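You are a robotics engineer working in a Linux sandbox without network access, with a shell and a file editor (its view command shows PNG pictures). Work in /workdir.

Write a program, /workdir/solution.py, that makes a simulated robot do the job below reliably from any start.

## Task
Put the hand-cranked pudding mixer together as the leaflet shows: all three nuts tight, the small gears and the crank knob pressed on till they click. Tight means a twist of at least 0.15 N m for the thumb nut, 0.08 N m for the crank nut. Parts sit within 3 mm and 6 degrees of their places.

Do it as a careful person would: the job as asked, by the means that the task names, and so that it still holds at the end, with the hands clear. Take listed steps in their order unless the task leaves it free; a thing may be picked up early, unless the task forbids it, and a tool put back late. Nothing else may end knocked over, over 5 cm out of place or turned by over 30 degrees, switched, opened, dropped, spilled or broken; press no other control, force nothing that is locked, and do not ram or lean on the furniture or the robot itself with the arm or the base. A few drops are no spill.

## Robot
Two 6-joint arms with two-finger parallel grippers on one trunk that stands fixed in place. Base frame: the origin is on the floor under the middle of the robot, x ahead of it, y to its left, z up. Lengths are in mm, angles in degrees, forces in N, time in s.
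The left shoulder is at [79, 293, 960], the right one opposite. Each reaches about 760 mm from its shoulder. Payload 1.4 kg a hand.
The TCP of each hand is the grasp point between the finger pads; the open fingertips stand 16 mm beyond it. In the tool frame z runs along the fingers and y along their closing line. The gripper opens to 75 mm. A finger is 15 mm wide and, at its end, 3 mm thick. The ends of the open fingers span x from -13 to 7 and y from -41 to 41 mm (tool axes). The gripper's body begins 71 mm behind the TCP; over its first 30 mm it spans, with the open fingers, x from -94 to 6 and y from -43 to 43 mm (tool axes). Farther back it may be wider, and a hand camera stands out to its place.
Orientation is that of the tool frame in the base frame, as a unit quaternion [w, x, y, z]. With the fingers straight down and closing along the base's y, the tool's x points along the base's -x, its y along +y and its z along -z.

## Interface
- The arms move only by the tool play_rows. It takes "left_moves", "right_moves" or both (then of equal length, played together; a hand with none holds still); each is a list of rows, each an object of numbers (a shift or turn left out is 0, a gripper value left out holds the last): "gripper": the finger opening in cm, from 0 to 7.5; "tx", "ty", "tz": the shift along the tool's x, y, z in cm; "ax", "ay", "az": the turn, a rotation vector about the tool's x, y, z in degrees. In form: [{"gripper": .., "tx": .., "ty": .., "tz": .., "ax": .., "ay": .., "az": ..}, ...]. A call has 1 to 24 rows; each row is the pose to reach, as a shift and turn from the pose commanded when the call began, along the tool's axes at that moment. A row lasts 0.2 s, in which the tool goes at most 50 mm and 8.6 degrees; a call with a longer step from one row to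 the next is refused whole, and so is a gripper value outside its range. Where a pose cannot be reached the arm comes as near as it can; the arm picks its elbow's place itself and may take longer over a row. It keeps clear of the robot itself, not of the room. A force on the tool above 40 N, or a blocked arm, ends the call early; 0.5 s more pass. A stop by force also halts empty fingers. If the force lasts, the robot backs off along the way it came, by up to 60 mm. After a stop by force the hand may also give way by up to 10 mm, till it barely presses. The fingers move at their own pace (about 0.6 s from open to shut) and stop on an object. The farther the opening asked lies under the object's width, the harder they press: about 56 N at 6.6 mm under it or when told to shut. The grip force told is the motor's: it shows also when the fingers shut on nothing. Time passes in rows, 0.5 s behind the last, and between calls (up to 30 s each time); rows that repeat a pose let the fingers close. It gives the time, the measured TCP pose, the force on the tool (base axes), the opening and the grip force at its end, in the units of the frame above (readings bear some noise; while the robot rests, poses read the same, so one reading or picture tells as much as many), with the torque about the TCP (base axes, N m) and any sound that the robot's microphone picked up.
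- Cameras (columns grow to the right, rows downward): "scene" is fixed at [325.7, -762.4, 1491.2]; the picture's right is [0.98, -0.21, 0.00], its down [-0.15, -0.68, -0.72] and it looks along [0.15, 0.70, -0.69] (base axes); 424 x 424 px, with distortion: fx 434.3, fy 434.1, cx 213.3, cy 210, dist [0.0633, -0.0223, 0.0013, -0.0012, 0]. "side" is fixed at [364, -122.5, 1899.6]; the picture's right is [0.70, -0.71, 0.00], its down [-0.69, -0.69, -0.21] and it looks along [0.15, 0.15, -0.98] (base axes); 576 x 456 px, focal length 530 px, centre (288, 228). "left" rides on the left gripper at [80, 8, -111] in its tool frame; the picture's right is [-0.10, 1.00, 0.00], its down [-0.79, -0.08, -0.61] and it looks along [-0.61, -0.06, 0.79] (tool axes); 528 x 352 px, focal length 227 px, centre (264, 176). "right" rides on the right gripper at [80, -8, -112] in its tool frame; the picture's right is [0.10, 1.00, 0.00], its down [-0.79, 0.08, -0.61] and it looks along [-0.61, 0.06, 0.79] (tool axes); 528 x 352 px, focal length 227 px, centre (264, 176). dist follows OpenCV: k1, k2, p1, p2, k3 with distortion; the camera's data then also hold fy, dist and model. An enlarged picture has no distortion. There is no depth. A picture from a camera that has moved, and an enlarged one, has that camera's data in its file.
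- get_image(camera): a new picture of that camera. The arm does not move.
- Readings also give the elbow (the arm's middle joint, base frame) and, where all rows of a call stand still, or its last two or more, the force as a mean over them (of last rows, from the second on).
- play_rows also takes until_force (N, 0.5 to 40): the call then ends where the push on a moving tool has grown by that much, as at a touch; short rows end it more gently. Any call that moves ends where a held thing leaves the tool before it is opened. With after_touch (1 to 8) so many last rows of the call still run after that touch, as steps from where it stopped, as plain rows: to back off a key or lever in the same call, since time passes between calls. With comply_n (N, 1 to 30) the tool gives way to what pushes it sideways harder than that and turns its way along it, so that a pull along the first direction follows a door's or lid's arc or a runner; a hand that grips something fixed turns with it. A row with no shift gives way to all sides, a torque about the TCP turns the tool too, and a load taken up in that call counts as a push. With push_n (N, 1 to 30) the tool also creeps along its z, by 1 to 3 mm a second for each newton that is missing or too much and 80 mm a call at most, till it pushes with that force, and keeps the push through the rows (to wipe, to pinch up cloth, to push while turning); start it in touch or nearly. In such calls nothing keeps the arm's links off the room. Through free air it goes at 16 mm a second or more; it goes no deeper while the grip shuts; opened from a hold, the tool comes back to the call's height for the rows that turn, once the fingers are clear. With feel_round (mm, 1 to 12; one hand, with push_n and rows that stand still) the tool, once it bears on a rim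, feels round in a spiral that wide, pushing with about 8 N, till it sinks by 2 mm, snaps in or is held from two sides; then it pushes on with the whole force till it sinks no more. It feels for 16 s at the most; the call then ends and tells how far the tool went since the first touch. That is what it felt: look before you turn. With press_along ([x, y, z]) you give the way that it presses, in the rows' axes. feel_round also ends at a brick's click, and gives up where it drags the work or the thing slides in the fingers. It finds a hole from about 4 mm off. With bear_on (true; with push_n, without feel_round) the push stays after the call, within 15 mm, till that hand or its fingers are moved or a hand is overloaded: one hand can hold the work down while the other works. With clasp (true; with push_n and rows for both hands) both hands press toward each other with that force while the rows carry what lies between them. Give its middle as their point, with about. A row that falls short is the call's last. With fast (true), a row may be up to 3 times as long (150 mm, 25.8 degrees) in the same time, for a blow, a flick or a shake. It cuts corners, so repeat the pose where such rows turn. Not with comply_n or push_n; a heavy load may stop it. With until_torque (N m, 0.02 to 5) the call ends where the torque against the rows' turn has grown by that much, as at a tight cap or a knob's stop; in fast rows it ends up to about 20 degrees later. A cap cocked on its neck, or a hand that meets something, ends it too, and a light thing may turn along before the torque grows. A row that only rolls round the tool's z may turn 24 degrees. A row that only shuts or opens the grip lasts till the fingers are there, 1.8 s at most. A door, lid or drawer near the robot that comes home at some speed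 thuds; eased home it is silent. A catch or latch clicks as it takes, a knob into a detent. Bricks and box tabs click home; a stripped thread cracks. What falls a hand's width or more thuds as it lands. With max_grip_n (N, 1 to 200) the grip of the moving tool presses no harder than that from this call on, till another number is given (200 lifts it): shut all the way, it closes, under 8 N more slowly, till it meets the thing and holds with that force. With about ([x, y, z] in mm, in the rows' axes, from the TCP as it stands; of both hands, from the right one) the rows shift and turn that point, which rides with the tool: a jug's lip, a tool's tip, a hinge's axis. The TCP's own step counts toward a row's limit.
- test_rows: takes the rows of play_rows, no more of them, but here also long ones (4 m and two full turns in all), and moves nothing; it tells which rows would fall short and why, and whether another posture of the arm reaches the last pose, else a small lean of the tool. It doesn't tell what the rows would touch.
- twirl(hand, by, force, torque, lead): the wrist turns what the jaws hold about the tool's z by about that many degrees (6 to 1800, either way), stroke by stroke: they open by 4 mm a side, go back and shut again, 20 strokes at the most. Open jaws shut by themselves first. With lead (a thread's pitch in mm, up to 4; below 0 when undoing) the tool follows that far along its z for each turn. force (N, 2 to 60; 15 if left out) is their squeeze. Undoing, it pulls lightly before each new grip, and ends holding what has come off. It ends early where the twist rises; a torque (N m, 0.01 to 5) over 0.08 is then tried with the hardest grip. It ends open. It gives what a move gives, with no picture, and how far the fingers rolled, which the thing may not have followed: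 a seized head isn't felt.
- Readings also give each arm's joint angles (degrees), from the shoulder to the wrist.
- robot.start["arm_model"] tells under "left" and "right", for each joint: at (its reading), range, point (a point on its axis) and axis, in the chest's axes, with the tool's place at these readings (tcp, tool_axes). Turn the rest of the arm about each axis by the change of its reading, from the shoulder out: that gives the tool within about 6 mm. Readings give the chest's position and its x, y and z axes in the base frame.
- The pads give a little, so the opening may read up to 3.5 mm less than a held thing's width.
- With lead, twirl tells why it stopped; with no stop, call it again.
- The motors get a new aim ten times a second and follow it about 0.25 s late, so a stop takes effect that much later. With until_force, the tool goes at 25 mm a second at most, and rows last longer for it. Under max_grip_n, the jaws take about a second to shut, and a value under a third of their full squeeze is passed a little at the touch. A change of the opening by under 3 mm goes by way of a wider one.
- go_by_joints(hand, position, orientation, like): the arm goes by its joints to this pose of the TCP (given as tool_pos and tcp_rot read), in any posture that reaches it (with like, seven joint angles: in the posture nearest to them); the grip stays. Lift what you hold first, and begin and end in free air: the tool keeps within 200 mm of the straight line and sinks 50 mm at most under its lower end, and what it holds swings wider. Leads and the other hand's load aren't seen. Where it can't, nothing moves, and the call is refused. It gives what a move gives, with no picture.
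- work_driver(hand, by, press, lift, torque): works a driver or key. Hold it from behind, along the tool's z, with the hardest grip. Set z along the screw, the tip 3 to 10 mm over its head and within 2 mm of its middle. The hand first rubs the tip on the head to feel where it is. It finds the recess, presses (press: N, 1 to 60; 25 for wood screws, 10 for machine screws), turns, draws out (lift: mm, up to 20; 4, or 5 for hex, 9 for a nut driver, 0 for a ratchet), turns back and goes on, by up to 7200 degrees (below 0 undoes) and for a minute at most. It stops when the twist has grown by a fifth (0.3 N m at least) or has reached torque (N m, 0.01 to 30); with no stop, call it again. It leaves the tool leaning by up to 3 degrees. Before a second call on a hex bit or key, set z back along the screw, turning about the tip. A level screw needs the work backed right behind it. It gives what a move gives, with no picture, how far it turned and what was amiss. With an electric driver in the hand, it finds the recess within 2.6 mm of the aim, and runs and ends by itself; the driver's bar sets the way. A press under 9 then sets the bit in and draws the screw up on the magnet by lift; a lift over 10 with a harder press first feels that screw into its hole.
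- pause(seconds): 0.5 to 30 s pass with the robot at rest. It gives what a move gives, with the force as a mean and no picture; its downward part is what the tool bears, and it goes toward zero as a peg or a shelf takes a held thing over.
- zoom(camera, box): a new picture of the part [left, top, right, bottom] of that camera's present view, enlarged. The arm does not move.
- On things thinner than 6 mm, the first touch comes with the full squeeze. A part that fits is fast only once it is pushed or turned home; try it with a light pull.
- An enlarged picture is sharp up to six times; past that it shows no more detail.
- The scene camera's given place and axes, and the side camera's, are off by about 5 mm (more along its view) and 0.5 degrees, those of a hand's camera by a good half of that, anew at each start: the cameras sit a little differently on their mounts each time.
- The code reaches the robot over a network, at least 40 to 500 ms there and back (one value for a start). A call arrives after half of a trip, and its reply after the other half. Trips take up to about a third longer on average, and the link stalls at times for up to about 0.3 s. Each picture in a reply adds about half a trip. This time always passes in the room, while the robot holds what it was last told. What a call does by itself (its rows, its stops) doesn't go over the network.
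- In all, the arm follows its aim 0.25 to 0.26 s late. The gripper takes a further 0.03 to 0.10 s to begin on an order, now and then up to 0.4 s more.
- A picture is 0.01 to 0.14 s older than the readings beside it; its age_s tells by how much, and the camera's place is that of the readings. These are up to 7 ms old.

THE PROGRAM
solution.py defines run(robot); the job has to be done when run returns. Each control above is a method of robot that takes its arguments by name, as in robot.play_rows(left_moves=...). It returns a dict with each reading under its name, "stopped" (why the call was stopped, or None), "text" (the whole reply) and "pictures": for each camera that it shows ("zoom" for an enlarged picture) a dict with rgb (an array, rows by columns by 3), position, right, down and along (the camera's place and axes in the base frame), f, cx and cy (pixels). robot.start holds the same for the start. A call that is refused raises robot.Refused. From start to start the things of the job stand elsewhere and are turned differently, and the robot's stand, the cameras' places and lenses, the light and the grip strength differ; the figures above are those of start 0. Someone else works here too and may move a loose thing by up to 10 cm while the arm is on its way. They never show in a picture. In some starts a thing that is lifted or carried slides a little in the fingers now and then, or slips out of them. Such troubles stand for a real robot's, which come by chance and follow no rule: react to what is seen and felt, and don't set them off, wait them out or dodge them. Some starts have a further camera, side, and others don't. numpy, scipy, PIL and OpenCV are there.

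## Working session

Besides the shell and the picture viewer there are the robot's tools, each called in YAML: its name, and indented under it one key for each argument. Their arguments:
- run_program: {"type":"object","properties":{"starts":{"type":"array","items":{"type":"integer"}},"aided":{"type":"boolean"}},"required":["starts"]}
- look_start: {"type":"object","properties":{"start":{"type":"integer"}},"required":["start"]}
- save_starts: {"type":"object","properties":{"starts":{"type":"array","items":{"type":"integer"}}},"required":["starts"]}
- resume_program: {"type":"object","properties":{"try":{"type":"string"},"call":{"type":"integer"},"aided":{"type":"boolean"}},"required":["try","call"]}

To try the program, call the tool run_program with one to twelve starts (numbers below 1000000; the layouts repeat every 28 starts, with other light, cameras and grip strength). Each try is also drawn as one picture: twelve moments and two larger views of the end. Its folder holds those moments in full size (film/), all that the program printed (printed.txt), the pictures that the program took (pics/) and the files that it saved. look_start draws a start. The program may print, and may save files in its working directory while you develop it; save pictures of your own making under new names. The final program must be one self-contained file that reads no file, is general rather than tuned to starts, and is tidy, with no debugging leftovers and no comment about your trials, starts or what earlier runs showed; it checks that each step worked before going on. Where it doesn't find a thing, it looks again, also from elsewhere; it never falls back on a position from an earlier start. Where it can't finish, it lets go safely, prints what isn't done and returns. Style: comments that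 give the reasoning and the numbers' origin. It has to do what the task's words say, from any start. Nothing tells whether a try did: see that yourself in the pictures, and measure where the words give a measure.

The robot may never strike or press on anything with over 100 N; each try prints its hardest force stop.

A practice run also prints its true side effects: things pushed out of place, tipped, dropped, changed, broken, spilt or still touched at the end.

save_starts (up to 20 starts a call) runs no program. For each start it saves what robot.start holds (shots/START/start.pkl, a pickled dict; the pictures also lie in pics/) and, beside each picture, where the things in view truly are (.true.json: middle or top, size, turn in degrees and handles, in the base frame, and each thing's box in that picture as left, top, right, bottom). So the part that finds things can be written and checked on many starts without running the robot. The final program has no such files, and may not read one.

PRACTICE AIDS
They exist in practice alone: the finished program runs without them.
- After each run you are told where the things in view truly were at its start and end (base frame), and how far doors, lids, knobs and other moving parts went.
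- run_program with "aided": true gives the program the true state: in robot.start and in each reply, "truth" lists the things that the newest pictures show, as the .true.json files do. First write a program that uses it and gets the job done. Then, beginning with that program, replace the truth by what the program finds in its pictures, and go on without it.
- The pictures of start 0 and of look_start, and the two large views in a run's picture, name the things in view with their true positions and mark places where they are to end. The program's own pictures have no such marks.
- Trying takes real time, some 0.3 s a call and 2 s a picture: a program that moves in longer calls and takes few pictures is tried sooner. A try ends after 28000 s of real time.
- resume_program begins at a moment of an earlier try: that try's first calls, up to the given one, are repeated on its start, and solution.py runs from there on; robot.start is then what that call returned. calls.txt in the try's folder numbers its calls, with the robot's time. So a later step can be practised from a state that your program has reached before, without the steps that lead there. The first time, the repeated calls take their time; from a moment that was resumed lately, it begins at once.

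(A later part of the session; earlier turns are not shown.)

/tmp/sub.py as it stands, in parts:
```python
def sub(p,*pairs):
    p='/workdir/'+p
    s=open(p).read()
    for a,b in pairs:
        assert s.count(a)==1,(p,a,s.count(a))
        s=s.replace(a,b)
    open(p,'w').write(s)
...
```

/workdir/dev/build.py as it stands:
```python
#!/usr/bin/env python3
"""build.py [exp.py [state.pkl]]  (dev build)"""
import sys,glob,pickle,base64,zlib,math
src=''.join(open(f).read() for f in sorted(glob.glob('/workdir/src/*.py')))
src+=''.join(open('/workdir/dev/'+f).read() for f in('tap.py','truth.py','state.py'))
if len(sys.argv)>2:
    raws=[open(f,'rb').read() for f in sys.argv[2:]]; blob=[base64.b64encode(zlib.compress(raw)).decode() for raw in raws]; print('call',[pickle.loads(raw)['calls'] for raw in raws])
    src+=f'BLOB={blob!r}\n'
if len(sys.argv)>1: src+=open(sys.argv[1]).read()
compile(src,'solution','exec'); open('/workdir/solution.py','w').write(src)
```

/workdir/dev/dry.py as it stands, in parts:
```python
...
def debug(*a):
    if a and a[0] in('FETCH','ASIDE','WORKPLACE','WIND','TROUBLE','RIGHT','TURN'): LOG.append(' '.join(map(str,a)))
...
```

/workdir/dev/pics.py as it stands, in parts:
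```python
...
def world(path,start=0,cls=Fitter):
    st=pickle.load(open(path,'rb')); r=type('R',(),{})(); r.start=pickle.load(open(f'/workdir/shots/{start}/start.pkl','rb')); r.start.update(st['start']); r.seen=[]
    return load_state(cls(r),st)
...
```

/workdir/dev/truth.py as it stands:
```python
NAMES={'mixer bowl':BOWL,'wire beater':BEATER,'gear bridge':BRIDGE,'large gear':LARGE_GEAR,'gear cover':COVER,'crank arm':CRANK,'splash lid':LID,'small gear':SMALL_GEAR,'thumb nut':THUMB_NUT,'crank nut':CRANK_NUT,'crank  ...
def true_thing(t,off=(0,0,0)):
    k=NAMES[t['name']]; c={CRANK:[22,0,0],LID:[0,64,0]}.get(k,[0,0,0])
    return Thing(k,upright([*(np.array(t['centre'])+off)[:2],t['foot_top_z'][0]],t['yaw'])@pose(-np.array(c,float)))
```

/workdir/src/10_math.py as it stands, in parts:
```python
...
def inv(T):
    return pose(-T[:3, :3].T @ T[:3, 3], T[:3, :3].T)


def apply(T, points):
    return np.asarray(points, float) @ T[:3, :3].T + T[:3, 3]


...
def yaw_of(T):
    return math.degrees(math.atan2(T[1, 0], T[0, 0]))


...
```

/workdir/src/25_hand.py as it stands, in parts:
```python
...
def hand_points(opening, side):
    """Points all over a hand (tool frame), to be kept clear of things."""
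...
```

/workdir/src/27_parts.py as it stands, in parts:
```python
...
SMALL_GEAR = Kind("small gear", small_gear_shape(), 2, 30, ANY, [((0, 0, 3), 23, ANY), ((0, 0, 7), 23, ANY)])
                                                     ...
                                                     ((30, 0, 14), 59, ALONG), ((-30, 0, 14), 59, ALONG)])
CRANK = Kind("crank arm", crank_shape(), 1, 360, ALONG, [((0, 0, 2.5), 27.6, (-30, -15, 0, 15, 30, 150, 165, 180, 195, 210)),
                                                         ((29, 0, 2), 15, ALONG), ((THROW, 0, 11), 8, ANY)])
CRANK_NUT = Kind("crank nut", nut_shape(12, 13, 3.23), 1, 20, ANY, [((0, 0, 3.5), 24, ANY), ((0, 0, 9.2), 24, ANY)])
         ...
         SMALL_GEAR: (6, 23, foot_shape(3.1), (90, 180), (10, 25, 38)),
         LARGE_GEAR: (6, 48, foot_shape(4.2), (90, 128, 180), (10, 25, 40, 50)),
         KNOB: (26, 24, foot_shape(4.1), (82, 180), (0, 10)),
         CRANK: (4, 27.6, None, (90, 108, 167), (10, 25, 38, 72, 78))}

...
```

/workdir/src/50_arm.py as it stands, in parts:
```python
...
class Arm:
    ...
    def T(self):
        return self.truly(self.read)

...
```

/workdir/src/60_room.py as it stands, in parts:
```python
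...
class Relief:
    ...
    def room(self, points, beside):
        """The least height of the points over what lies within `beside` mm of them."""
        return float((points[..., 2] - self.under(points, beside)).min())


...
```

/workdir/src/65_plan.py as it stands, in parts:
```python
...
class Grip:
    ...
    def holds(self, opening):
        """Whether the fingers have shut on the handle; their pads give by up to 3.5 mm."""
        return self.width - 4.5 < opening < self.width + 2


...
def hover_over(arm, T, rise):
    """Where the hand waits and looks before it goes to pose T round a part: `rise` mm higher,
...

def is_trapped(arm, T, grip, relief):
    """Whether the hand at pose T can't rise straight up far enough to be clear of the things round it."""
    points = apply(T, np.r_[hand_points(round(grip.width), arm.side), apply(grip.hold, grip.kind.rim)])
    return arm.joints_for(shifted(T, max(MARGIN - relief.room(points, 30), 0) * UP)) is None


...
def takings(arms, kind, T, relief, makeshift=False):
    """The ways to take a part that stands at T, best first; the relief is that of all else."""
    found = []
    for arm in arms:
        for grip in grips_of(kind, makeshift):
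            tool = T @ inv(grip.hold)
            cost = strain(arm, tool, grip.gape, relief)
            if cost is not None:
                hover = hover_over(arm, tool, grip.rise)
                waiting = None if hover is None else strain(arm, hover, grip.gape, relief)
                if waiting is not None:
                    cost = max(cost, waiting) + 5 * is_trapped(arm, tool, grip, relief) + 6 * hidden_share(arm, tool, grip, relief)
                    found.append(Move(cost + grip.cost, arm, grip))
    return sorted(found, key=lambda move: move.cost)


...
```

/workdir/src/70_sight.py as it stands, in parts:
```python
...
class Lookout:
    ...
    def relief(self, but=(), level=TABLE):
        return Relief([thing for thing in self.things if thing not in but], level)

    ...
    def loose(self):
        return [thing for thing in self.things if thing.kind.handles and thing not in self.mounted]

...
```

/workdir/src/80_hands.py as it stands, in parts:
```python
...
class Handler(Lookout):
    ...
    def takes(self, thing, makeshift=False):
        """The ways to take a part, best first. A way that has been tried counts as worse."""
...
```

View /tmp/a.png

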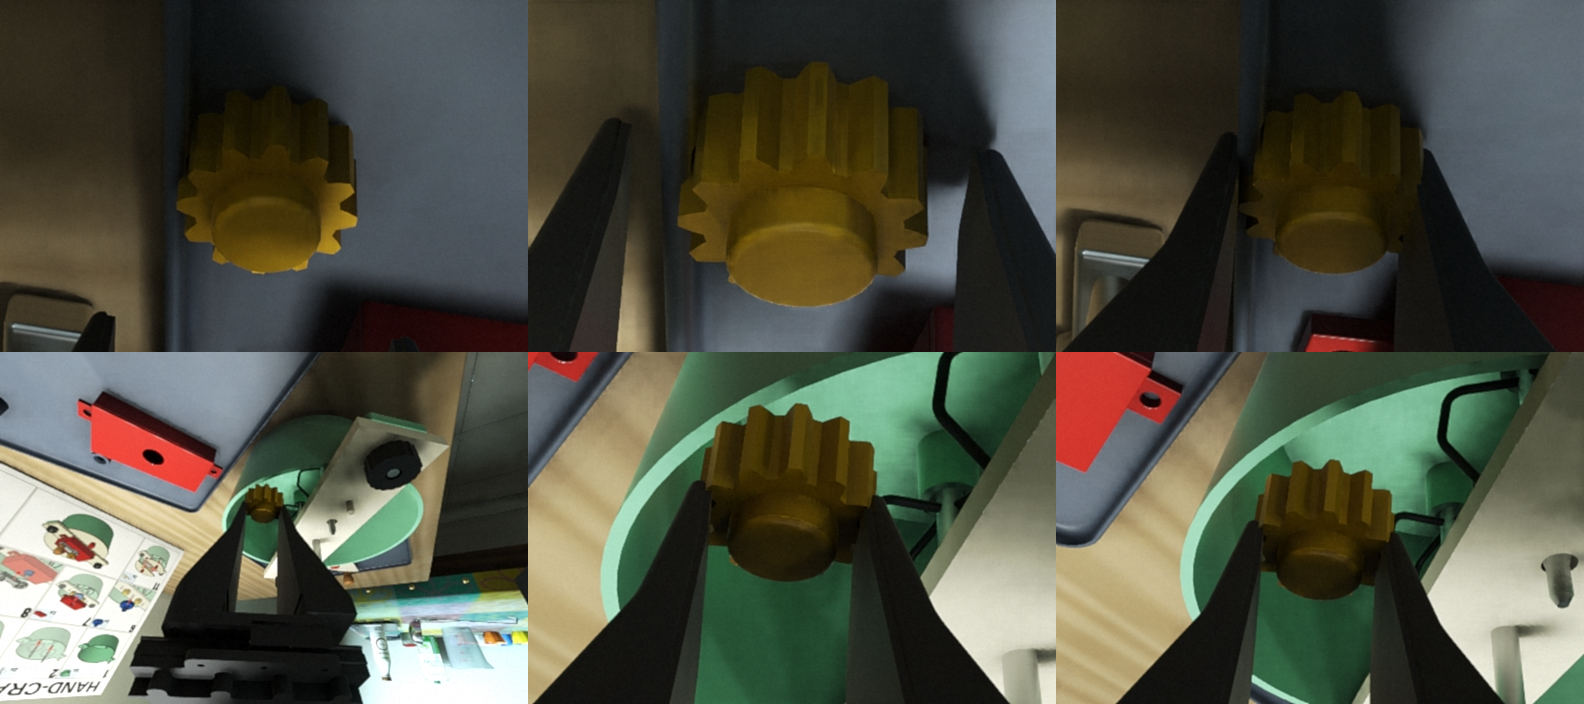

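```bash
cd /workdir; python3 - <<'E'
import glob,re,collections
D=collections.defaultdict(list)
for f in sorted(glob.glob('runs/03[4-9]*/debug.txt')+glob.glob('runs/04[02]*/debug.txt')):
    cur=None
    for l in open(f):
        m=re.match(r'(FETCH|ASIDE|STAND) ([a-z ]+?) [\[\d]',l)
        if m: cur=m.group(2); line=l
        if l.startswith('held') and cur:
            p=l.split(']')[-1].split()
            if p: D[cur].append((float(p[0]),f.split('/')[1]))
for k,v in D.items():
    v.sort(); print(k,len(v),[x[0] for x in v[:4]],'med',v[len(v)//2][0],sorted(set(v))[-5:])
E
grep -h -A8 "^STAND" runs/0[34]*/debug.txt | grep -E "^STAND|^shut" | cut -c1-120
```

```text
large gear 373 [17.9, 17.9, 17.9, 17.9] med 18.5 [(18.7, '038_start28'), (18.7, '038_start44'), (18.7, '039_start34'), (18.7, '042_start31'), (18.8, '042_start36')]
crank knob 121 [21.8, 21.8, 21.8, 21.8] med 22.1 [(22.2, '042_start30'), (22.2, '042_start39'), (22.3, '036_start3'), (22.3, '037_start3'), (22.4, '038_start35')]
beater 365 [4.6, 4.6, 4.6, 6.3] med 6.5 [(6.7, '038_start42'), (6.7, '039_start42'), (6.7, '042_start30'), (6.8, '042_start31'), (6.8, '042_start36')]
bridge 311 [6.8, 6.8, 6.8, 6.8] med 7.0 [(7.2, '037_start15'), (7.2, '038_start44'), (7.2, '039_start42'), (7.2, '039_start44'), (7.3, '038_start35')]
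thumb nut 266 [25.9, 25.9, 25.9, 25.9] med 26.5 [(26.8, '035_start7'), (26.8, '038_start37'), (26.8, '039_start44'), (26.9, '037_start10'), (27.0, '036_start12')]
small gear 307 [21.4, 21.4, 21.4, 21.4] med 21.8 [(22.1, '034_start5'), (22.1, '036_start6'), (22.1, '038_start35'), (22.1, '038_start42'), (24.8, '042_start36')]
cover 214 [57.8, 57.8, 57.8, 57.8] med 58.4 [(58.5, '038_start37'), (58.5, '039_start37'), (58.5, '042_start30'), (58.5, '042_start36'), (58.5, '042_start39')]
crank arm 1057 [6.5, 6.5, 6.5, 6.5] med 25.5 [(28.2, '038_start34'), (28.2, '039_start44'), (28.2, '042_start31'), (28.2, '042_start36'), (28.3, '042_start40')]
crank nut 130 [22.1, 22.1, 22.1, 22.1] med 22.4 [(22.8, '038_start44'), (22.8, '042_start36'), (22.8, '042_start40'), (25.2, '042_start33'), (25.8, '042_start33')]
splash lid 265 [17.9, 17.9, 17.9, 17.9] med 18.2 [(18.3, '036_start12'), (18.3, '038_start28'), (18.3, '038_start44'), (18.4, '042_start29'), (18.4, '042_start31')]
STAND beater 84 [483. -61. 724.] right 30 0 3.1 [ 451. -125.  803.]
shut [ 1.05  0.56  0.39 -0.09 -0.35  0.08] 6.6 56.2
STAND large gear 128 [532. 278. 724.] left 30 50 4.0 [397.  89. 737.]
STAND thumb nut 180 [ 587. -515.  720.] right -35 90 3.9 [ 437. -384.  738.]
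shut [ 0.33 -0.64 -1.31 -0.03 -0.11  0.16] 26.1 53.0
STAND thumb nut 90 [ 432. -382.  724.] right 0 38 2.7 [417. -70. 724.]
shut [-0.99  0.72 -1.64 -0.08  0.1   0.31] 26.1 52.9
STAND beater 84 [ 463. -377.  722.] right -10 0 1.7 [405.  25. 799.]
shut [-0.63 -0.93 -0.33  0.23  0.03 -0.15] 6.6 52.9
STAND crank nut 90 [244. 326. 720.] left -30 10 2.8 [378. 209. 727.]
STAND beater 84 [ 444. -438.  724.] right -10 0 1.5 [ 465. -215.  803.]
shut [ 0.16  0.26 -0.67  0.21 -0.   -0.13] 6.7 51.0
STAND small gear 180 [498. 226. 724.] left -35 90 3.5 [438.  90. 733.]
shut [ 1.77 -0.98  0.03  0.01 -0.14 -0.03] 21.9 50.9
STAND small gear 90 [430. 104. 720.] left 0 38 6.0 [416.  91. 725.]
shut [-0.01  0.19  0.24  0.07 -0.09  0.26] 22.1 51.0
STAND crank knob 82 [ 490. -364.  724.] right -20 10 4.2 [ 481. -340.  747.]
shut [-0.83  0.41 -1.9   0.04  0.01 -0.45] 22.2 52.9
STAND crank knob 82 [ 471. -187.  724.] right 30 10 3.8 [ 460. -199.  747.]
shut [ 0.73  0.15  0.6   0.14 -0.11  0.01] 22.0 53.0
STAND beater 108 [ 444. -345.  724.] right 38 0 3.6 [ 451. -321.  809.]
shut [-0.52  0.9  -1.37 -0.11 -0.02  0.07] 6.5 53.5
STAND crank knob 82 [414. 335. 724.] left -20 10 3.8 [460. 365. 747.]
shut [ 0.    0.65  0.04  0.15 -0.24  0.01] 22.0 54.7
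STAND crank knob 74.21247400729627 [352. 586. 720.] left -20 0 1.9 [332. 641. 742.]
shut [ 0.95 -0.42 -0.49 -0.29 -0.21  0.15] 22.1 54.1
```

```bash
cd /workdir; cat /tmp/sub.py; cat > /tmp/e.py <<'E'
exec(open('/tmp/sub.py').read())
sub('src/65_plan.py',
('''        """Whether the fingers have shut on the handle; their pads give by up to 3.5 mm."""
        return self.width - 4.5 < opening < self.width + 2
''','''        """Whether the fingers have shut on the handle and nothing else. Their pads give by 0.5 to 3.5 mm,
        and a tray's rim would add 3 mm."""
        return self.width - 4.5 < opening < self.width + 0.3
'''),
('''def is_trapped(''','''def pinches(T, grip, relief):
    """Whether fingers that shut at pose T would catch something else with the part, such as a tray's rim.
    They are followed 4 mm into the part, since that thing may be nearer than it was seen to be."""
    hand = np.concatenate([hand_points(round(grip.width) + more, 1) for more in (-8, 0, 8)])
    return relief.room(apply(T, hand[hand[:, 2] > -25]), 0) < 1


def is_trapped('''),
('''            if cost is not None:
                hover = hover_over(arm, tool, grip.rise)''','''            if cost is not None and not pinches(tool, grip, relief):
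                hover = hover_over(arm, tool, grip.rise)'''))
sub('src/27_parts.py',('2.5), 27.6, (','2.5), 28.4, ('),('(4, 27.6, None','(4, 28.4, None'),('LARGE_GEAR: (6, 48,','LARGE_GEAR: (6, 49.5,'))
E
python3 /tmp/e.py; cat > /tmp/v.py <<'E'
exec(open('/workdir/dev/pics.py').read())
for run,tag,kind in (('042_start33','crankarm0',CRANK_NUT),('042_start36','thumbnut2t',SMALL_GEAR)):
    L=world(f'/workdir/runs/{run}/state_{tag}.pkl')
    for th in L.loose():
        if th.kind.name==kind.name:
            th.kind=kind
            for mk in (False,True):
                t=L.takes(th,mk)
                print(run,th.T[:3,3].round(),mk,len(t),[(x.arm.name,x.grip.handle,x.grip.tilt,round(yaw_of(th.T@inv(x.grip.hold))),round(x.cost,1)) for x in t[:8]])
    print([(t.T[:3,3].round(),round(yaw_of(t.T))) for t in L.things if t.kind.name=='tray'])
E
OMP_NUM_THREADS=1 python3 /tmp/v.py; cat dev/orb.py | head -20
```

```text
def sub(p,*pairs):
    p='/workdir/'+p
    s=open(p).read()
    for a,b in pairs:
        assert s.count(a)==1,(p,a,s.count(a))
        s=s.replace(a,b)
    open(p,'w').write(s)
def cut(p,a,b,new):
    p='/workdir/'+p
    s=open(p).read(); assert s.count(a)==1,(p,a,s.count(a)); i=s.index(a); j=s.index(b,i+1) if b else len(s)
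    open(p,'w').write(s[:i]+new+s[j:])
042_start33 [550. 403. 724.] False 9 [('left', 0, 10, 176, np.float64(4.5)), ('left', 0, 20, 176, np.float64(5.3)), ('left', 0, 30, 176, np.float64(6.2)), ('left', 0, 45, 176, np.float64(6.2)), ('left', 0, 50, 176, np.float64(6.6)), ('left', 0, 38, 176, np.float64(6.8)), ('left', 0, 53, 176, np.float64(6.9)), ('left', 0, 45, -169, np.float64(7.4))]
042_start33 [550. 403. 724.] True 128 [('left', 1, 0, 116, np.float64(4.8)), ('left', 1, 0, -94, np.float64(4.9)), ('left', 1, 0, -86, np.float64(4.9)), ('left', 1, 0, -79, np.float64(4.9)), ('left', 1, 0, -71, np.float64(5.0)), ('left', 1, 0, -64, np.float64(5.0)), ('left', 1, 0, -101, np.float64(5.2)), ('left', 1, 10, -169, np.float64(5.3))]
[(array([416., 510., 720.]), 89), (array([440., -99., 720.]), 90)]
042_start36 [ 379. -370.  724.] False 10 [('right', 0, 0, -91, np.float64(4.1)), ('right', 0, 10, -91, np.float64(4.9)), ('right', 0, 20, 89, np.float64(5.7)), ('right', 0, 20, -91, np.float64(5.8)), ('right', 0, 30, 89, np.float64(6.5)), ('right', 0, 45, 89, np.float64(6.7)), ('right', 0, 38, 89, np.float64(7.2)), ('right', 0, 30, -91, np.float64(7.6))]
042_start36 [ 379. -370.  724.] True 82 [('right', 0, 0, -91, np.float64(6.1)), ('right', 0, 10, -91, np.float64(6.9)), ('right', 0, -12, -91, np.float64(7.0)), ('right', 1, 0, 89, np.float64(7.3)), ('right', 0, 45, 89, np.float64(7.5)), ('right', 0, 20, 96, np.float64(7.6)), ('right', 0, 20, 89, np.float64(7.7)), ('right', 0, 20, -91, np.float64(7.8))]
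042_start36 [ 623. -260.  720.] False 25 [('right', 0, 30, -177, np.float64(2.5)), ('right', 0, 30, -162, np.float64(2.6)), ('right', 0, 30, 168, np.float64(2.6)), ('right', 0, 20, -177, np.float64(3.0)), ('right', 0, 20, -162, np.float64(3.3)), ('right', 0, 20, 168, np.float64(3.3)), ('right', 0, 38, -177, np.float64(3.7)), ('right', 0, 38, -162, np.float64(3.7))]
042_start36 [ 623. -260.  720.] True 162 [('right', 0, 30, -177, np.float64(4.5)), ('right', 0, 30, -170, np.float64(4.5)), ('right', 0, 30, 175, np.float64(4.6)), ('right', 0, 30, -162, np.float64(4.6)), ('right', 0, 30, 168, np.float64(4.6)), ('right', 0, 30, -155, np.float64(4.6)), ('right', 0, 30, 160, np.float64(4.6)), ('right', 0, 20, -177, np.float64(5.0))]
[(array([445., 336., 720.]), 94), (array([ 449., -246.,  720.]), 90)]
exec(open('/workdir/dev/lib.py').read()); exec(open('/workdir/dev/ba.py').read())
np.set_printoptions(suppress=True,linewidth=250,precision=2)
def orbits(name,runs=None):
    """[(truth pose, [views])]"""
    res=[]
    for f in sorted(glob.glob('/workdir/runs/*/out.pkl')):
        if runs and not any(r in f for r in runs): continue
        out=pickle.load(open(f,'rb'))
        if not isinstance(out,dict) or 'off' not in out: continue
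        O=[o for o in out['orbit'] if o[2]['name']==name]
        if not O: continue
        t=O[0][2]; T=upright([*(np.array(t['centre'])+out['off'])[:2],t['foot_top_z'][0]],t['yaw'])
        vs=[View(p,None,[(finger_shape(75,False),inv(out['mount'][h]))]) for h,p,_ in O]
        res.append((T,vs,t))
    return res
def upr(v,im):
    """turn the picture so that up is up"""
    return im[::-1,::-1] if v.T[2,1]>0 else im
def bright(im):
    im=im.astype(np.float32); g=230/max(np.percentile(im,98),40)
```

```bash
cd /workdir; cat dev/dry2.sh; time dev/dry2.sh 7 2>&1 | tail -30 | cut -c1-250
```

```text
#!/bin/bash
cd /workdir
OMP_NUM_THREADS=1 timeout 560 python3 dev/dry.py 0 9 $1 > /tmp/d0.txt 2>&1 &
OMP_NUM_THREADS=1 timeout 560 python3 dev/dry.py 10 19 $1 > /tmp/d1.txt 2>&1; wait; cat /tmp/d0.txt /tmp/d1.txt | awk '/^[0-9]+ ok/{printf "%s:%s ", $1,$4; next}{print "\n" $0}' | grep -v '^$' | cut -c1-200
7:8 
     WORKPLACE 12.7 [635.  46. 720.] [455.  61. 720.] -94 ['beater', 'small gear', 'thumb nut', 'crank nut', 'crank knob']
     WIND right 10 220
     WIND left 10 200
8:5 
     WORKPLACE 2.9 [548.  44. 720.] [408.  74. 720.] -105 ['crank nut', 'crank knob']
9:3 
     WORKPLACE 3.7 [548. 144. 720.] [368.  84. 720.] -90 ['large gear', 'crank arm', 'small gear']
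10:1 
     WORKPLACE 1.8 [548. 144. 720.] [388.  24. 720.] -90 ['cover']
11:4 
     WORKPLACE 9.7 [602.  29. 720.] [462. 134. 720.] -127 ['large gear', 'crank knob']
     WIND left 10 220
     WIND left 10 220
12:9 
     WORKPLACE 13.5 [641.  50. 720.] [461. 170. 720.] -104 ['bridge', 'cover', 'small gear', 'crank nut', 'crank knob']
13:2 
     WORKPLACE 4.8 [580.   7. 720.] [430.  82. 720.] -124 ['crank knob']
14:5 
     WORKPLACE 5.9 [609. 151. 720.] [409.  61. 720.] -106 ['beater', 'large gear', 'small gear', 'crank knob']
15:1 
     WORKPLACE 1.6 [553.  47. 720.] [403.  47. 720.] -89 ['cover']
16:5 
     WORKPLACE 3.4 [584.  59. 720.] [404. -46. 720.] -86 ['large gear', 'small gear', 'thumb nut']
17:2 
     WORKPLACE 2.3 [548.  44. 720.] [408.  59. 720.] -90 ['large gear', 'crank nut']
18:6 
     WORKPLACE 4.3 [598. 194. 720.] [418.  74. 720.] -105 ['cover', 'crank arm', 'small gear']
19:2 
     WORKPLACE 4.4 [595. 201. 720.] [405. 141. 720.] -105 ['large gear', 'small gear']
real	3m42.735s
user	7m10.591s
sys	0m6.231s
```

```bash
cd /workdir; cat src/10_math.py src/20_shape.py src/40_kin.py
```

```text
import copy
import functools
import math
import re

import cv2
import numpy as np
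from scipy.optimize import linprog
from scipy.spatial import ConvexHull
from scipy.spatial.transform import Rotation

# ======================================================================================
# Poses: 4 x 4 matrices, mm and degrees
# ======================================================================================

UP = np.array([0.0, 0.0, 1.0])


def rot(vector):
    """Rotation matrix of a rotation vector in degrees."""
    return cv2.Rodrigues(np.radians(np.asarray(vector, float)))[0]


def rot_vector(R):
    return np.degrees(Rotation.from_matrix(R[:3, :3]).as_rotvec())


def pose(place=(0, 0, 0), R=None):
    T = np.eye(4)
    T[:3, 3] = place
    if R is not None:
        T[:3, :3] = R
    return T


def upright(place, yaw=0.0):
    return pose(place, rot([0, 0, yaw]))


def inv(T):
    return pose(-T[:3, :3].T @ T[:3, 3], T[:3, :3].T)


def apply(T, points):
    return np.asarray(points, float) @ T[:3, :3].T + T[:3, 3]


def shifted(T, shift):
    return pose(T[:3, 3] + shift, T[:3, :3])


def nudged(T, step):
    """T shifted by step[:3] and turned about its own origin by step[3:] (outer axes)."""
    return pose(T[:3, 3] + step[:3], rot(step[3:]) @ T[:3, :3])


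def gap(A, B):
    """The step for which nudged(B, step) is A."""
    return np.r_[A[:3, 3] - B[:3, 3], rot_vector(A[:3, :3] @ B[:3, :3].T)]


def yaw_of(T):
    return math.degrees(math.atan2(T[1, 0], T[0, 0]))


def lean_of(T):
    return math.degrees(math.acos(np.clip(T[2, 2], -1, 1)))


def levelled(T, yaw=None):
    return upright(T[:3, 3], yaw_of(T) if yaw is None else yaw)


def settled(T):
    """Pose T made level, unless it leans by more than a fit errs."""
    return T if lean_of(T) > 2.5 else levelled(T)


def wrap(angle, period=360.0):
    return (angle + period / 2) % period - period / 2


def heading(angle):
    return np.array([math.cos(math.radians(angle)), math.sin(math.radians(angle)), 0.0])


def norm(vector):
    return float(np.linalg.norm(vector))


def lengths(vectors):
    return np.sqrt(np.einsum("...i,...i", vectors, vectors))


def unit(vectors):
    return vectors / (lengths(vectors)[..., None] + 1e-12)


# ======================================================================================
# Shapes: the edges that a thing shows, and the convex solids with which it hides edges
# ======================================================================================

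def ring(radius, count=24, at=(0, 0), start=0.0):
    angles = np.radians(start) + np.arange(count) * 2 * math.pi / count
    return np.c_[np.cos(angles), np.sin(angles)] * radius + at


def cog(count, *corners):
    """Outline with `count` teeth, each made of corners (radius, degrees from the tooth's middle)."""
    return np.array([radius * heading(k * 360 / count + angle)[:2] for k in range(count) for radius, angle in corners])


def box(x0, x1, y0, y1):
    return np.array([[x0, y0], [x1, y0], [x1, y1], [x0, y1]], float)


def at_height(outline, z):
    return np.c_[outline, np.full(len(outline), z)]


class Shape:
    """Origin: the middle of the foot; z up. `pitch` is the spacing of the edge samples."""

    SKIN = 0.25     # solids are shrunk by this, so that they don't hide their own edges

    def __init__(self, pitch=1.0):
        self.pitch = pitch
        self.points, self.tangents, self.weights = np.zeros((0, 3)), np.zeros((0, 3)), np.zeros(0)
        self.rods = []          # round bodies: their outline depends on the view
        self.shoulders = []     # rounded top edges: likewise
        self.solids = []        # the planes of each
        self.balls = np.zeros((0, 4))       # the middle and the radius of a ball round each
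        self.hulls = []         # the corners of each convex piece that the hand must keep clear of
        self.corners = np.zeros((0, 3))
        self.decks = []         # the corners of each level face that is wide enough for a part to lie on

    def _add(self, points, tangents, weight):
        self.points = np.r_[self.points, points]
        self.tangents = np.r_[self.tangents, np.broadcast_to(unit(tangents), points.shape)]
        self.weights = np.r_[self.weights, np.full(len(points), weight)]

    def _steps(self, length, least=1, pitch=None):
        count = max(least, round(length / (pitch or self.pitch)))
        return (np.arange(count)[:, None] + 0.5) / count

    def line(self, a, b, weight=1.0):
        a, b = np.array(a, float), np.array(b, float)
        self._add(a + self._steps(norm(b - a)) * (b - a), b - a, weight)

    def loop(self, outline, z, weight=1.0):
        corners = at_height(outline, z)
        for a, b in zip(corners, np.roll(corners, -1, 0)):
            self.line(a, b, weight)

    def circle(self, radius, z, at=(0, 0), weight=1.0, arc=(0, 360)):
        span = math.radians(arc[1] - arc[0])
        angles = math.radians(arc[0]) + span * self._steps(span * radius, 16)[:, 0]
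        c, s = np.cos(angles), np.sin(angles)
        self._add(at_height(np.c_[c, s] * radius + at, z), np.c_[-s, c, 0 * c], weight)

    def solid(self, corners):
        planes = np.unique(ConvexHull(corners).equations.round(5), axis=0)
        planes[:, 3] += self.SKIN
        middle = (corners.min(0) + corners.max(0)) / 2
        self.solids.append(planes)
        self.balls = np.r_[self.balls, [[*middle, lengths(corners - middle).max()]]]
        self.bulk(corners)

    def bulk(self, corners):
        """A convex piece that is in the hand's way, but hides nothing."""
        self.hulls.append(corners)
        self.corners = np.r_[self.corners, corners]

    def prism(self, outline, z0, z1, top=1.0, foot=0.5, side=0.5, filled=True):
        """An outline drawn upward; the numbers weigh its edges (0 leaves them out)."""
        for z, weight in ((z1, top), (z0, foot)):
            if weight:
                self.loop(outline, z, weight)
        for corner in outline if side else ():
            self.line([*corner, z0], [*corner, z1], side)
        if filled:
            self.solid(np.r_[at_height(outline, z0), at_height(outline, z1)])
            self.decks += [at_height(outline, z1)] * bool(np.ptp(outline, axis=0).min() > 45)

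    def cone(self, r0, z0, r1, z1, at=(0, 0), top=1.0, foot=0.5, side=1.0, filled=True):
        for radius, z, weight in ((r1, z1, top), (r0, z0, foot)):
            if weight:
                self.circle(radius, z, at, weight)
        if side:
            self.rod([*at, z0], r0, [*at, z1], r1, side)
        if filled:
            count = 32 if r0 > 10 else 16
            self.solid(np.r_[at_height(ring(r0, count, at), z0), at_height(ring(r1, count, at), z1)])

    def rod(self, a, ra, b, rb, weight=1.0):
        self.rods.append((np.array(a, float), ra, np.array(b, float), rb, weight))

    def shoulder(self, radius, z, rounding, at=(0, 0)):
        """The rounded edge of an upright round body with its top at z."""
        self.shoulders.append((np.array([*at, z - rounding]), radius - rounding, rounding))
        self.cone(radius, z - rounding, radius - 0.6 * rounding, z, at, top=0, foot=0, side=0)

    def edges(self, eye):
        """Points, tangents and weights of all edges as seen from `eye` (own frame)."""
        points, tangents, weights = [self.points], [self.tangents], [self.weights]
        for a, ra, b, rb, weight in self.rods:
            length = norm(b - a)
            axis = (b - a) / length
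            along = (eye - a) @ axis
            toward = eye - a - along * axis
            cosine = (ra + (rb - ra) * along / length) / (norm(toward) + 1e-9)
            if abs(cosine) > 0.95:      # seen end-on, it has no straight outline
                continue
            toward = unit(toward)
            steps = self._steps(length, 3)
            for sine in np.array([1, -1]) * math.sqrt(1 - cosine ** 2):
                out = cosine * toward + sine * np.cross(axis, toward)
                p, q = a + ra * out, b + rb * out
                points.append(p + steps * (q - p))
                tangents.append(np.tile(unit(q - p), (len(steps), 1)))
                weights.append(np.full(len(steps), weight))
        for middle, radius, rounding in self.shoulders:
            sight = unit(middle - eye)
            angles = math.atan2(sight[1], sight[0]) + (self._steps(3 * (radius + rounding), 8) - 0.5) * math.pi
            out = np.c_[np.cos(angles), np.sin(angles), 0 * angles]
            normals = unit(abs(sight[2]) * out + (out @ sight)[:, None] * UP)      # at right angles to the sight
            points.append(middle + radius * out + rounding * normals)
            tangents.append(np.cross(normals, sight))
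            weights.append(np.ones(len(out)))
        return np.concatenate(points), unit(np.concatenate(tangents)), np.concatenate(weights)

    def hides(self, eye, points, grow=0.0):
        """Which of the points lie behind or in the solids, seen from `eye` (own frame)."""
        hidden = np.zeros(len(points), bool)
        rays, middles = points - eye, self.balls[:, :3] - eye
        along = middles @ unit(rays).T
        nearest = np.clip(along, 0, lengths(rays))
        grazes = nearest * (2 * along - nearest) > (lengths(middles) ** 2 - (self.balls[:, 3] + 2 * grow) ** 2)[:, None]
        for k in np.flatnonzero(grazes.any(1)):
            planes, near = self.solids[k], np.flatnonzero(grazes[k] & ~hidden)
            rate = planes[:, :3] @ rays[near].T + 1e-9
            cross = (grow - planes[:, 3] - planes[:, :3] @ eye)[:, None] / rate
            hidden[near] = np.where(rate < 0, cross, 0).max(0) < np.where(rate > 0, cross, 1).min(0)
        return hidden


class Group:
    """Several (shape, pose) members that act as one shape."""

    pitch, decks = 1.5, ()

    def __init__(self, members):
        self.members = members
        self.hulls = [apply(T, corners) for shape, T in members for corners in shape.hulls]
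        self.corners = np.concatenate(self.hulls)

    def edges(self, eye):
        parts = []
        for shape, T in self.members:
            points, tangents, weights = shape.edges(apply(inv(T), eye))
            parts.append((apply(T, points), tangents @ T[:3, :3].T, weights))
        return tuple(map(np.concatenate, zip(*parts)))

    def hides(self, eye, points, grow=0.0):
        return np.any([shape.hides(apply(inv(T), eye), apply(inv(T), points), grow) for shape, T in self.members], 0)


# ======================================================================================
# The arm's geometry
# ======================================================================================

DOWN = np.diag([-1.0, 1.0, -1.0])


def facing(yaw, tilt=0.0):
    """Tool axes: fingers down, camera behind them as seen along `yaw`, tipped forward by `tilt`."""
    return rot([0, 0, yaw]) @ rot([0, -tilt, 0]) @ DOWN


class Linkage:
    """Kinematics of one arm. Joints: base yaw, three pitches, wrist yaw and roll, with the
    signs of the right arm; the lengths are those of robot.start["arm_model"]."""

    UPPER, FORE, BEND = 264.0, math.hypot(245, 60), math.degrees(math.atan2(60, 245))
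    HUB, WRIST, HAND, ASIDE = 20.0, 74.0, 166.3, 44.0
    # The joints' ranges; the elbow is kept from quite straight, where it could not be steered.
    LOW, HIGH = np.array([-148, -88, 19, -88, 2, -118.0]), np.array([148, 118, 175, 88, 178, 118.0])
    # The kg of each link that each joint bears: guesses, since the calibration scales the sag.
    BORNE = np.triu(np.tile([1.4, 1.0, 0.45, 0.4, 0.7], (6, 1)), -1)

    def __init__(self, base):
        self.base = np.array(base, float)

    def chain(self, q):
        """The tool's pose, and a point on each joint's axis with that axis."""
        out, side = heading(q[0]), heading(q[0] + 90)

        def pitched(angle):
            return math.sin(math.radians(angle)) * out + math.cos(math.radians(angle)) * UP

        shoulder = self.base + self.HUB * out
        elbow = shoulder + self.UPPER * pitched(q[1])
        wrist = elbow + self.FORE * pitched(q[1] + q[2] - self.BEND)
        neck, across = pitched(q[1:4].sum()), pitched(q[1:4].sum() + 90)
        z = math.sin(math.radians(q[4])) * neck - math.cos(math.radians(q[4])) * side
        x = math.cos(math.radians(q[5])) * across + math.sin(math.radians(q[5])) * np.cross(z, across)
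        knuckle = wrist + self.WRIST * neck
        T = pose(knuckle + self.HAND * z + self.ASIDE * x, np.c_[x, np.cross(z, x), z])
        return T, np.array([self.base, shoulder, elbow, wrist, knuckle, knuckle]), \
            np.array([UP, side, side, side, -across, z])

    def spare(self, q):
        """How many degrees the joint that is nearest to a stop is from it. The last degrees of the
        elbow add next to no reach, so there 1.5 mm of reach count as one."""
        reach = (self.UPPER + self.FORE) * (1 - math.cos(math.radians(q[2] - self.BEND) / 2))
        return float(min((q - self.LOW).min(), (self.HIGH - q).min(), reach / 1.5))

    def joints(self, T, nearest=False):
        """Joint angles for a tool pose; beyond the stretched arm None, or the nearest."""
        x, z = T[:3, 0], T[:3, 2]
        knuckle = T[:3, 3] - self.HAND * z - self.ASIDE * x - self.base
        yaw = math.degrees(math.atan2(knuckle[1], knuckle[0]))
        out, side = heading(yaw), heading(yaw + 90)
        neck = unit(z - (z @ side) * side)
        pitch = math.degrees(math.atan2(neck @ out, neck[2])) % 360
        across = np.cross(side, neck)
        wrist = knuckle - self.WRIST * neck - self.HUB * out
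        cosine = (wrist @ wrist - self.UPPER ** 2 - self.FORE ** 2) / (2 * self.UPPER * self.FORE)
        if abs(cosine) > 1 and not nearest:
            return None
        cosine = np.clip(cosine, -1, 1)
        bend = math.acos(cosine)
        shoulder = math.degrees(math.atan2(wrist @ out, wrist[2])
                                - math.atan2(self.FORE * math.sin(bend), self.UPPER + self.FORE * cosine))
        elbow = math.degrees(bend) + self.BEND
        return np.array([yaw, shoulder, elbow, pitch - shoulder - elbow,
                         math.degrees(math.acos(np.clip(-z @ side, -1, 1))),
                         math.degrees(math.atan2(x @ np.cross(z, across), x @ across))])

    def weight(self, q):
        """Gravity's torque on each joint in N m."""
        T, points, axes = self.chain(q)
        places = [(points[1] + points[2]) / 2, (points[2] + points[3]) / 2, points[4],
                  points[5] + 35 * axes[5], apply(T, [-self.ASIDE, 0, -95])]
        moments = self.BORNE @ places - self.BORNE.sum(1)[:, None] * points
        return 0.00981 * (moments[:, 0] * axes[:, 1] - moments[:, 1] * axes[:, 0])
```

```bash
cd /workdir; cat /tmp/d0.txt /tmp/d1.txt | grep -vE "^ +(WORKPLACE|WIND)" | cut -c1-200; cat dev/tap.py; python3 dev/build.py
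```

```text
0 ok asides 9 rows 2641 25 s
1 ok asides 2 rows 2168 18 s
2 ok asides 3 rows 2262 19 s
3 ok asides 5 rows 2432 22 s
4 ok asides 1 rows 1979 22 s
     TROUBLE no hand can take the crank nut in mount/fetch/set_aside/ways_to_take
5 ok asides 4 rows 2338 21 s
6 ok asides 4 rows 2424 21 s
7 ok asides 8 rows 2711 27 s
8 ok asides 5 rows 2478 25 s
9 ok asides 3 rows 2275 22 s
10 ok asides 1 rows 2338 19 s
11 ok asides 4 rows 2450 23 s
12 ok asides 9 rows 2798 26 s
13 ok asides 2 rows 2205 20 s
14 ok asides 5 rows 2421 22 s
15 ok asides 1 rows 2199 19 s
16 ok asides 5 rows 2487 24 s
17 ok asides 2 rows 2236 19 s
18 ok asides 6 rows 2505 25 s
19 ok asides 2 rows 2051 21 s

import pickle, time
LIMIT=4500
np.set_printoptions(suppress=True, linewidth=200, precision=2)
def debug(*a):
    with open('debug.txt','a') as f: print(*a,file=f)
class Tap:
    """records calls"""
    def __init__(s, robot):
        s._r = robot; s.start = s.start0 = robot.start; s.Refused = robot.Refused; s.log = [('start', {}, None)]; s.truth = robot.start.get('truth'); s.before=0
        s.seen=list(s.truth or []); s.pics=0; s.every={}
    def __getattr__(s, name):
        f = getattr(s._r, name)
        def g(**kw):
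            if time.time()-T0>LIMIT: debug('OUT OF TIME'); raise SystemError('dev time limit')
            try: r = f(**kw)
            except s.Refused as e:
                debug('REFUSED',name,e); raise
            s.log.append((name, kw, None))
            extra=[l for l in r['text'].split('\n') if not any(k in l for k in('time:','_tool_pos','_tcp_rot','_contact_force','_moment','_grip_','_joint angles','_elbow','chest','joints allow','mean force','.png','age_s','the torque grew','stops so far'))]+([r['stopped']] if r.get('stopped') and 'limit' in r['stopped'] else [])
            if extra and name not in('get_image','zoom'): debug('   >>',len(s.log)-1+s.before,name,' | '.join(extra)[:400])
            if r.get('truth'):
                s.truth = r['truth']; names={t['name'] for t in s.truth}
                s.seen=list(s.truth)+[t for t in s.seen if t['name'] not in names]
                for t in s.truth: s.every[t['name'],tuple(t['centre'][:2])]=t
            s.last=r
            return r
        return g
```

```bash
cd /workdir; cat dev/dry.py; grep -B8 -A4 TROUBLE /tmp/d0.txt
```

```text
"""dry.py first last [seed]: the whole job without physics or pictures, to try the planning"""
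exec(open('/workdir/dev/pics.py').read())
import traceback
LOG=[]
def debug(*a):
    if a and a[0] in('FETCH','ASIDE','WORKPLACE','WIND','TROUBLE','RIGHT','TURN'): LOG.append(' '.join(map(str,a)))
def dump(*a): pass
def on_trouble(*a): pass
def truth_near(*a): pass
def fake_play(s,aims,opening=None,after=0,**o):
    for A in aims:
        q=s.linkage.joints(A)
        if q is None or s.linkage.spare(q)<-2: LOG.append(f'  UNREACHABLE aim {A[:3,3].round()} {traceback.extract_stack()[-3].name}/{traceback.extract_stack()[-2].name} {None if q is None else q.round()}'); break
    s.rows=getattr(s,'rows',0)+len(aims)
    if aims: s.aim=s.read=aims[-1]
    if opening is not None: s.opening=opening if opening else s.want-1
Arm.play=fake_play; Arm.rest=lambda s,seconds=0:None; Arm.close_up=lambda s,*a:None; Arm.picture=lambda s,*a:None; Arm.want=5
class Dry(Fitter):
    def look_at(s,*a,**k): return True
    def sight_mixer(s,*a,**k): return True
    def sight_held(s,*a,**k): return True
    def sight_both(s,*a,**k): return True
    def check_seated(s,*a,**k): return None
    def search(s,view,thing,*a,**k): return Fit(thing.T,1)
    def pick(s,thing,arm,grip): arm.want=grip.width; return super().pick(thing,arm,grip)
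    def sight_offset(s,*a): return np.zeros(6)
    def insert(s,arm,seat,step,away):
        if step.kind is CRANK: s.hook_on(arm,seat,step,0)
        s.align(arm,seat,step.entry+5,1,away); s.lower(arm,seat,step.rest)
    def square_crank(s): step=STEPS[8]; s.turn_crank(s.seats_of(step)[0],10); s.turn_crank(s.seats_of(step)[0],0)
    def wind(s,nut,step):
        seat=min(step.seats,key=lambda seat:norm(s.offset(nut.T,seat)[:3])); arm,grip,first,last=s.winding(seat,nut.kind)
        if first-last<150 or grip.tilt: debug('WIND',arm.name,grip.tilt,round(first-last))
        s.go(arm,shifted(levelled(s.bowl.T@seat,first),(step.rest+20)*UP)@inv(grip.hold),grip.gape); nut.tight=True; nut.T=s.bowl.T@seat
def layout(n,seed=0):
    r=type('R',(),{})(); r.start=pickle.load(open(f'/workdir/shots/{n}/start.pkl','rb')); r.seen=[]
    L=Dry(r); seen={}
    for f in glob.glob(f'/workdir/shots/{n}/pics/*.true.json')+glob.glob(f'/workdir/runs/*_start{n}/pics/0*.true.json'):
        d=json.load(open(f))
        for t in d if isinstance(d,list) else d.get('things',[]):
            if t['name'] in NAMES and sum(k[0]==NAMES[t['name']].name for k in seen)<NAMES[t['name']].count and not any(k[0]==NAMES[t['name']].name and norm(np.subtract(k[1],t['centre']))<5 for k in seen): seen[NAMES[t['name']].name,tuple(t['centre'])]=t
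    L.things=[true_thing(t) for t in seen.values()]; L.bowl=[t for t in L.things if t.kind is BOWL][0]; L.middle=L.bowl.T[:3,3].copy(); L.furthest=L.middle[0]+100
    rng=np.random.default_rng(seed*100+n)
    front={1:301,3:251,6:347,9:245,12:352,13:316,14:303,2:244,5:247,8:249,11:347}.get(n,min(apply(t.T,t.kind.rim)[:,0].min() for t in L.things)-8); mid={4:-230}.get(n,L.middle[1]); L.table=np.array([[front,mid-580],[max(apply(t.T,t.kind.middle)[0] for t in L.things),mid+580]])
    def drop(th,near,rad):
        rel=Relief([t for t in L.things if t is not th])
        for _ in range(3000):
            p=np.array([*(near[:2]+rng.uniform(-rad,rad,2)),0]); p[2]=rel.under(p); T=upright(p,rng.uniform(0,360))
            if p[2]<TABLE+5 and front+20<p[0]<L.middle[0]+150 and rel.under(apply(T,th.kind.points),10).max()<p[2]+.5: th.T=T; return True
    for k in L.missing():
        if k.handles:
            while k in L.missing(): th=Thing(k,np.eye(4)); drop(th,L.middle+[-100,0,0],250); L.things.append(th)
    if seed:
        for i in rng.permutation(len(L.loose()))[:5]: th=L.loose()[i]; drop(th,th.T[:3,3],80)
    for a in L.arms: a.reply={a.name+'_grip_force':0}
    L.busy=L.arms[0]
    for a in L.arms: L.park(a)
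    return L
if __name__=='__main__':
  for n in range(int(sys.argv[1]),int(sys.argv[2])+1):
    LOG.clear(); t0=time.time(); L=layout(n,int(sys.argv[3]) if len(sys.argv)>3 else 0); res='ok'
    try:
        for step in STEPS:
            for k in range(3):
                try: L.do(step); break
                except Trouble as e:
                    LOG.append('TROUBLE '+str(e)+' in '+'/'.join(f.name for f in traceback.extract_tb(e.__traceback__)[2:]))
                    if k==2: raise
                    L.free_hand(); L.find_mixer()
                    if L.workplace is not None and not L.at_workplace(): L.workplace=None
        for a in L.arms: L.park(a)
    except Trouble as e: res='FAIL '+str(e)+' in '+'/'.join(f.name for f in traceback.extract_tb(e.__traceback__)[2:])
    print(n,res,'asides',sum(l.startswith('ASIDE') for l in LOG),'rows',sum(getattr(a,'rows',0) for a in L.arms),round(time.time()-t0),'s',flush=True)
    for l in LOG:
        if l.startswith(('  UNR','WIND','TROUBLE','WORK')) or res!='ok' and l in LOG[-3:] or os.environ.get('V'): print('    ',l)
     WORKPLACE 2.2 [583.  82. 720.] [413.  67. 720.] 75 ['cover']
2 ok asides 3 rows 2262 19 s
     WORKPLACE 2.3 [549.  99. 720.] [409.  54. 720.] -90 ['small gear', 'crank knob']
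3 ok asides 5 rows 2432 22 s
     WORKPLACE 3.8 [560.  86. 720.] [410.  41. 720.] -92 ['large gear', 'crank nut', 'crank knob']
     WIND left 10 220
4 ok asides 1 rows 1979 22 s
     WORKPLACE 3.2 [ 455. -184.  720.] [ 405. -169.  720.] -48 []
     TROUBLE no hand can take the crank nut in mount/fetch/set_aside/ways_to_take
     WORKPLACE 3.6 [ 405. -169.  721.] [ 435. -199.  721.] -63 []
5 ok asides 4 rows 2338 21 s
     WORKPLACE 4.5 [540. 208. 720.] [420. 133. 720.] -120 ['large gear', 'small gear']
6 ok asides 4 rows 2424 21 s
```

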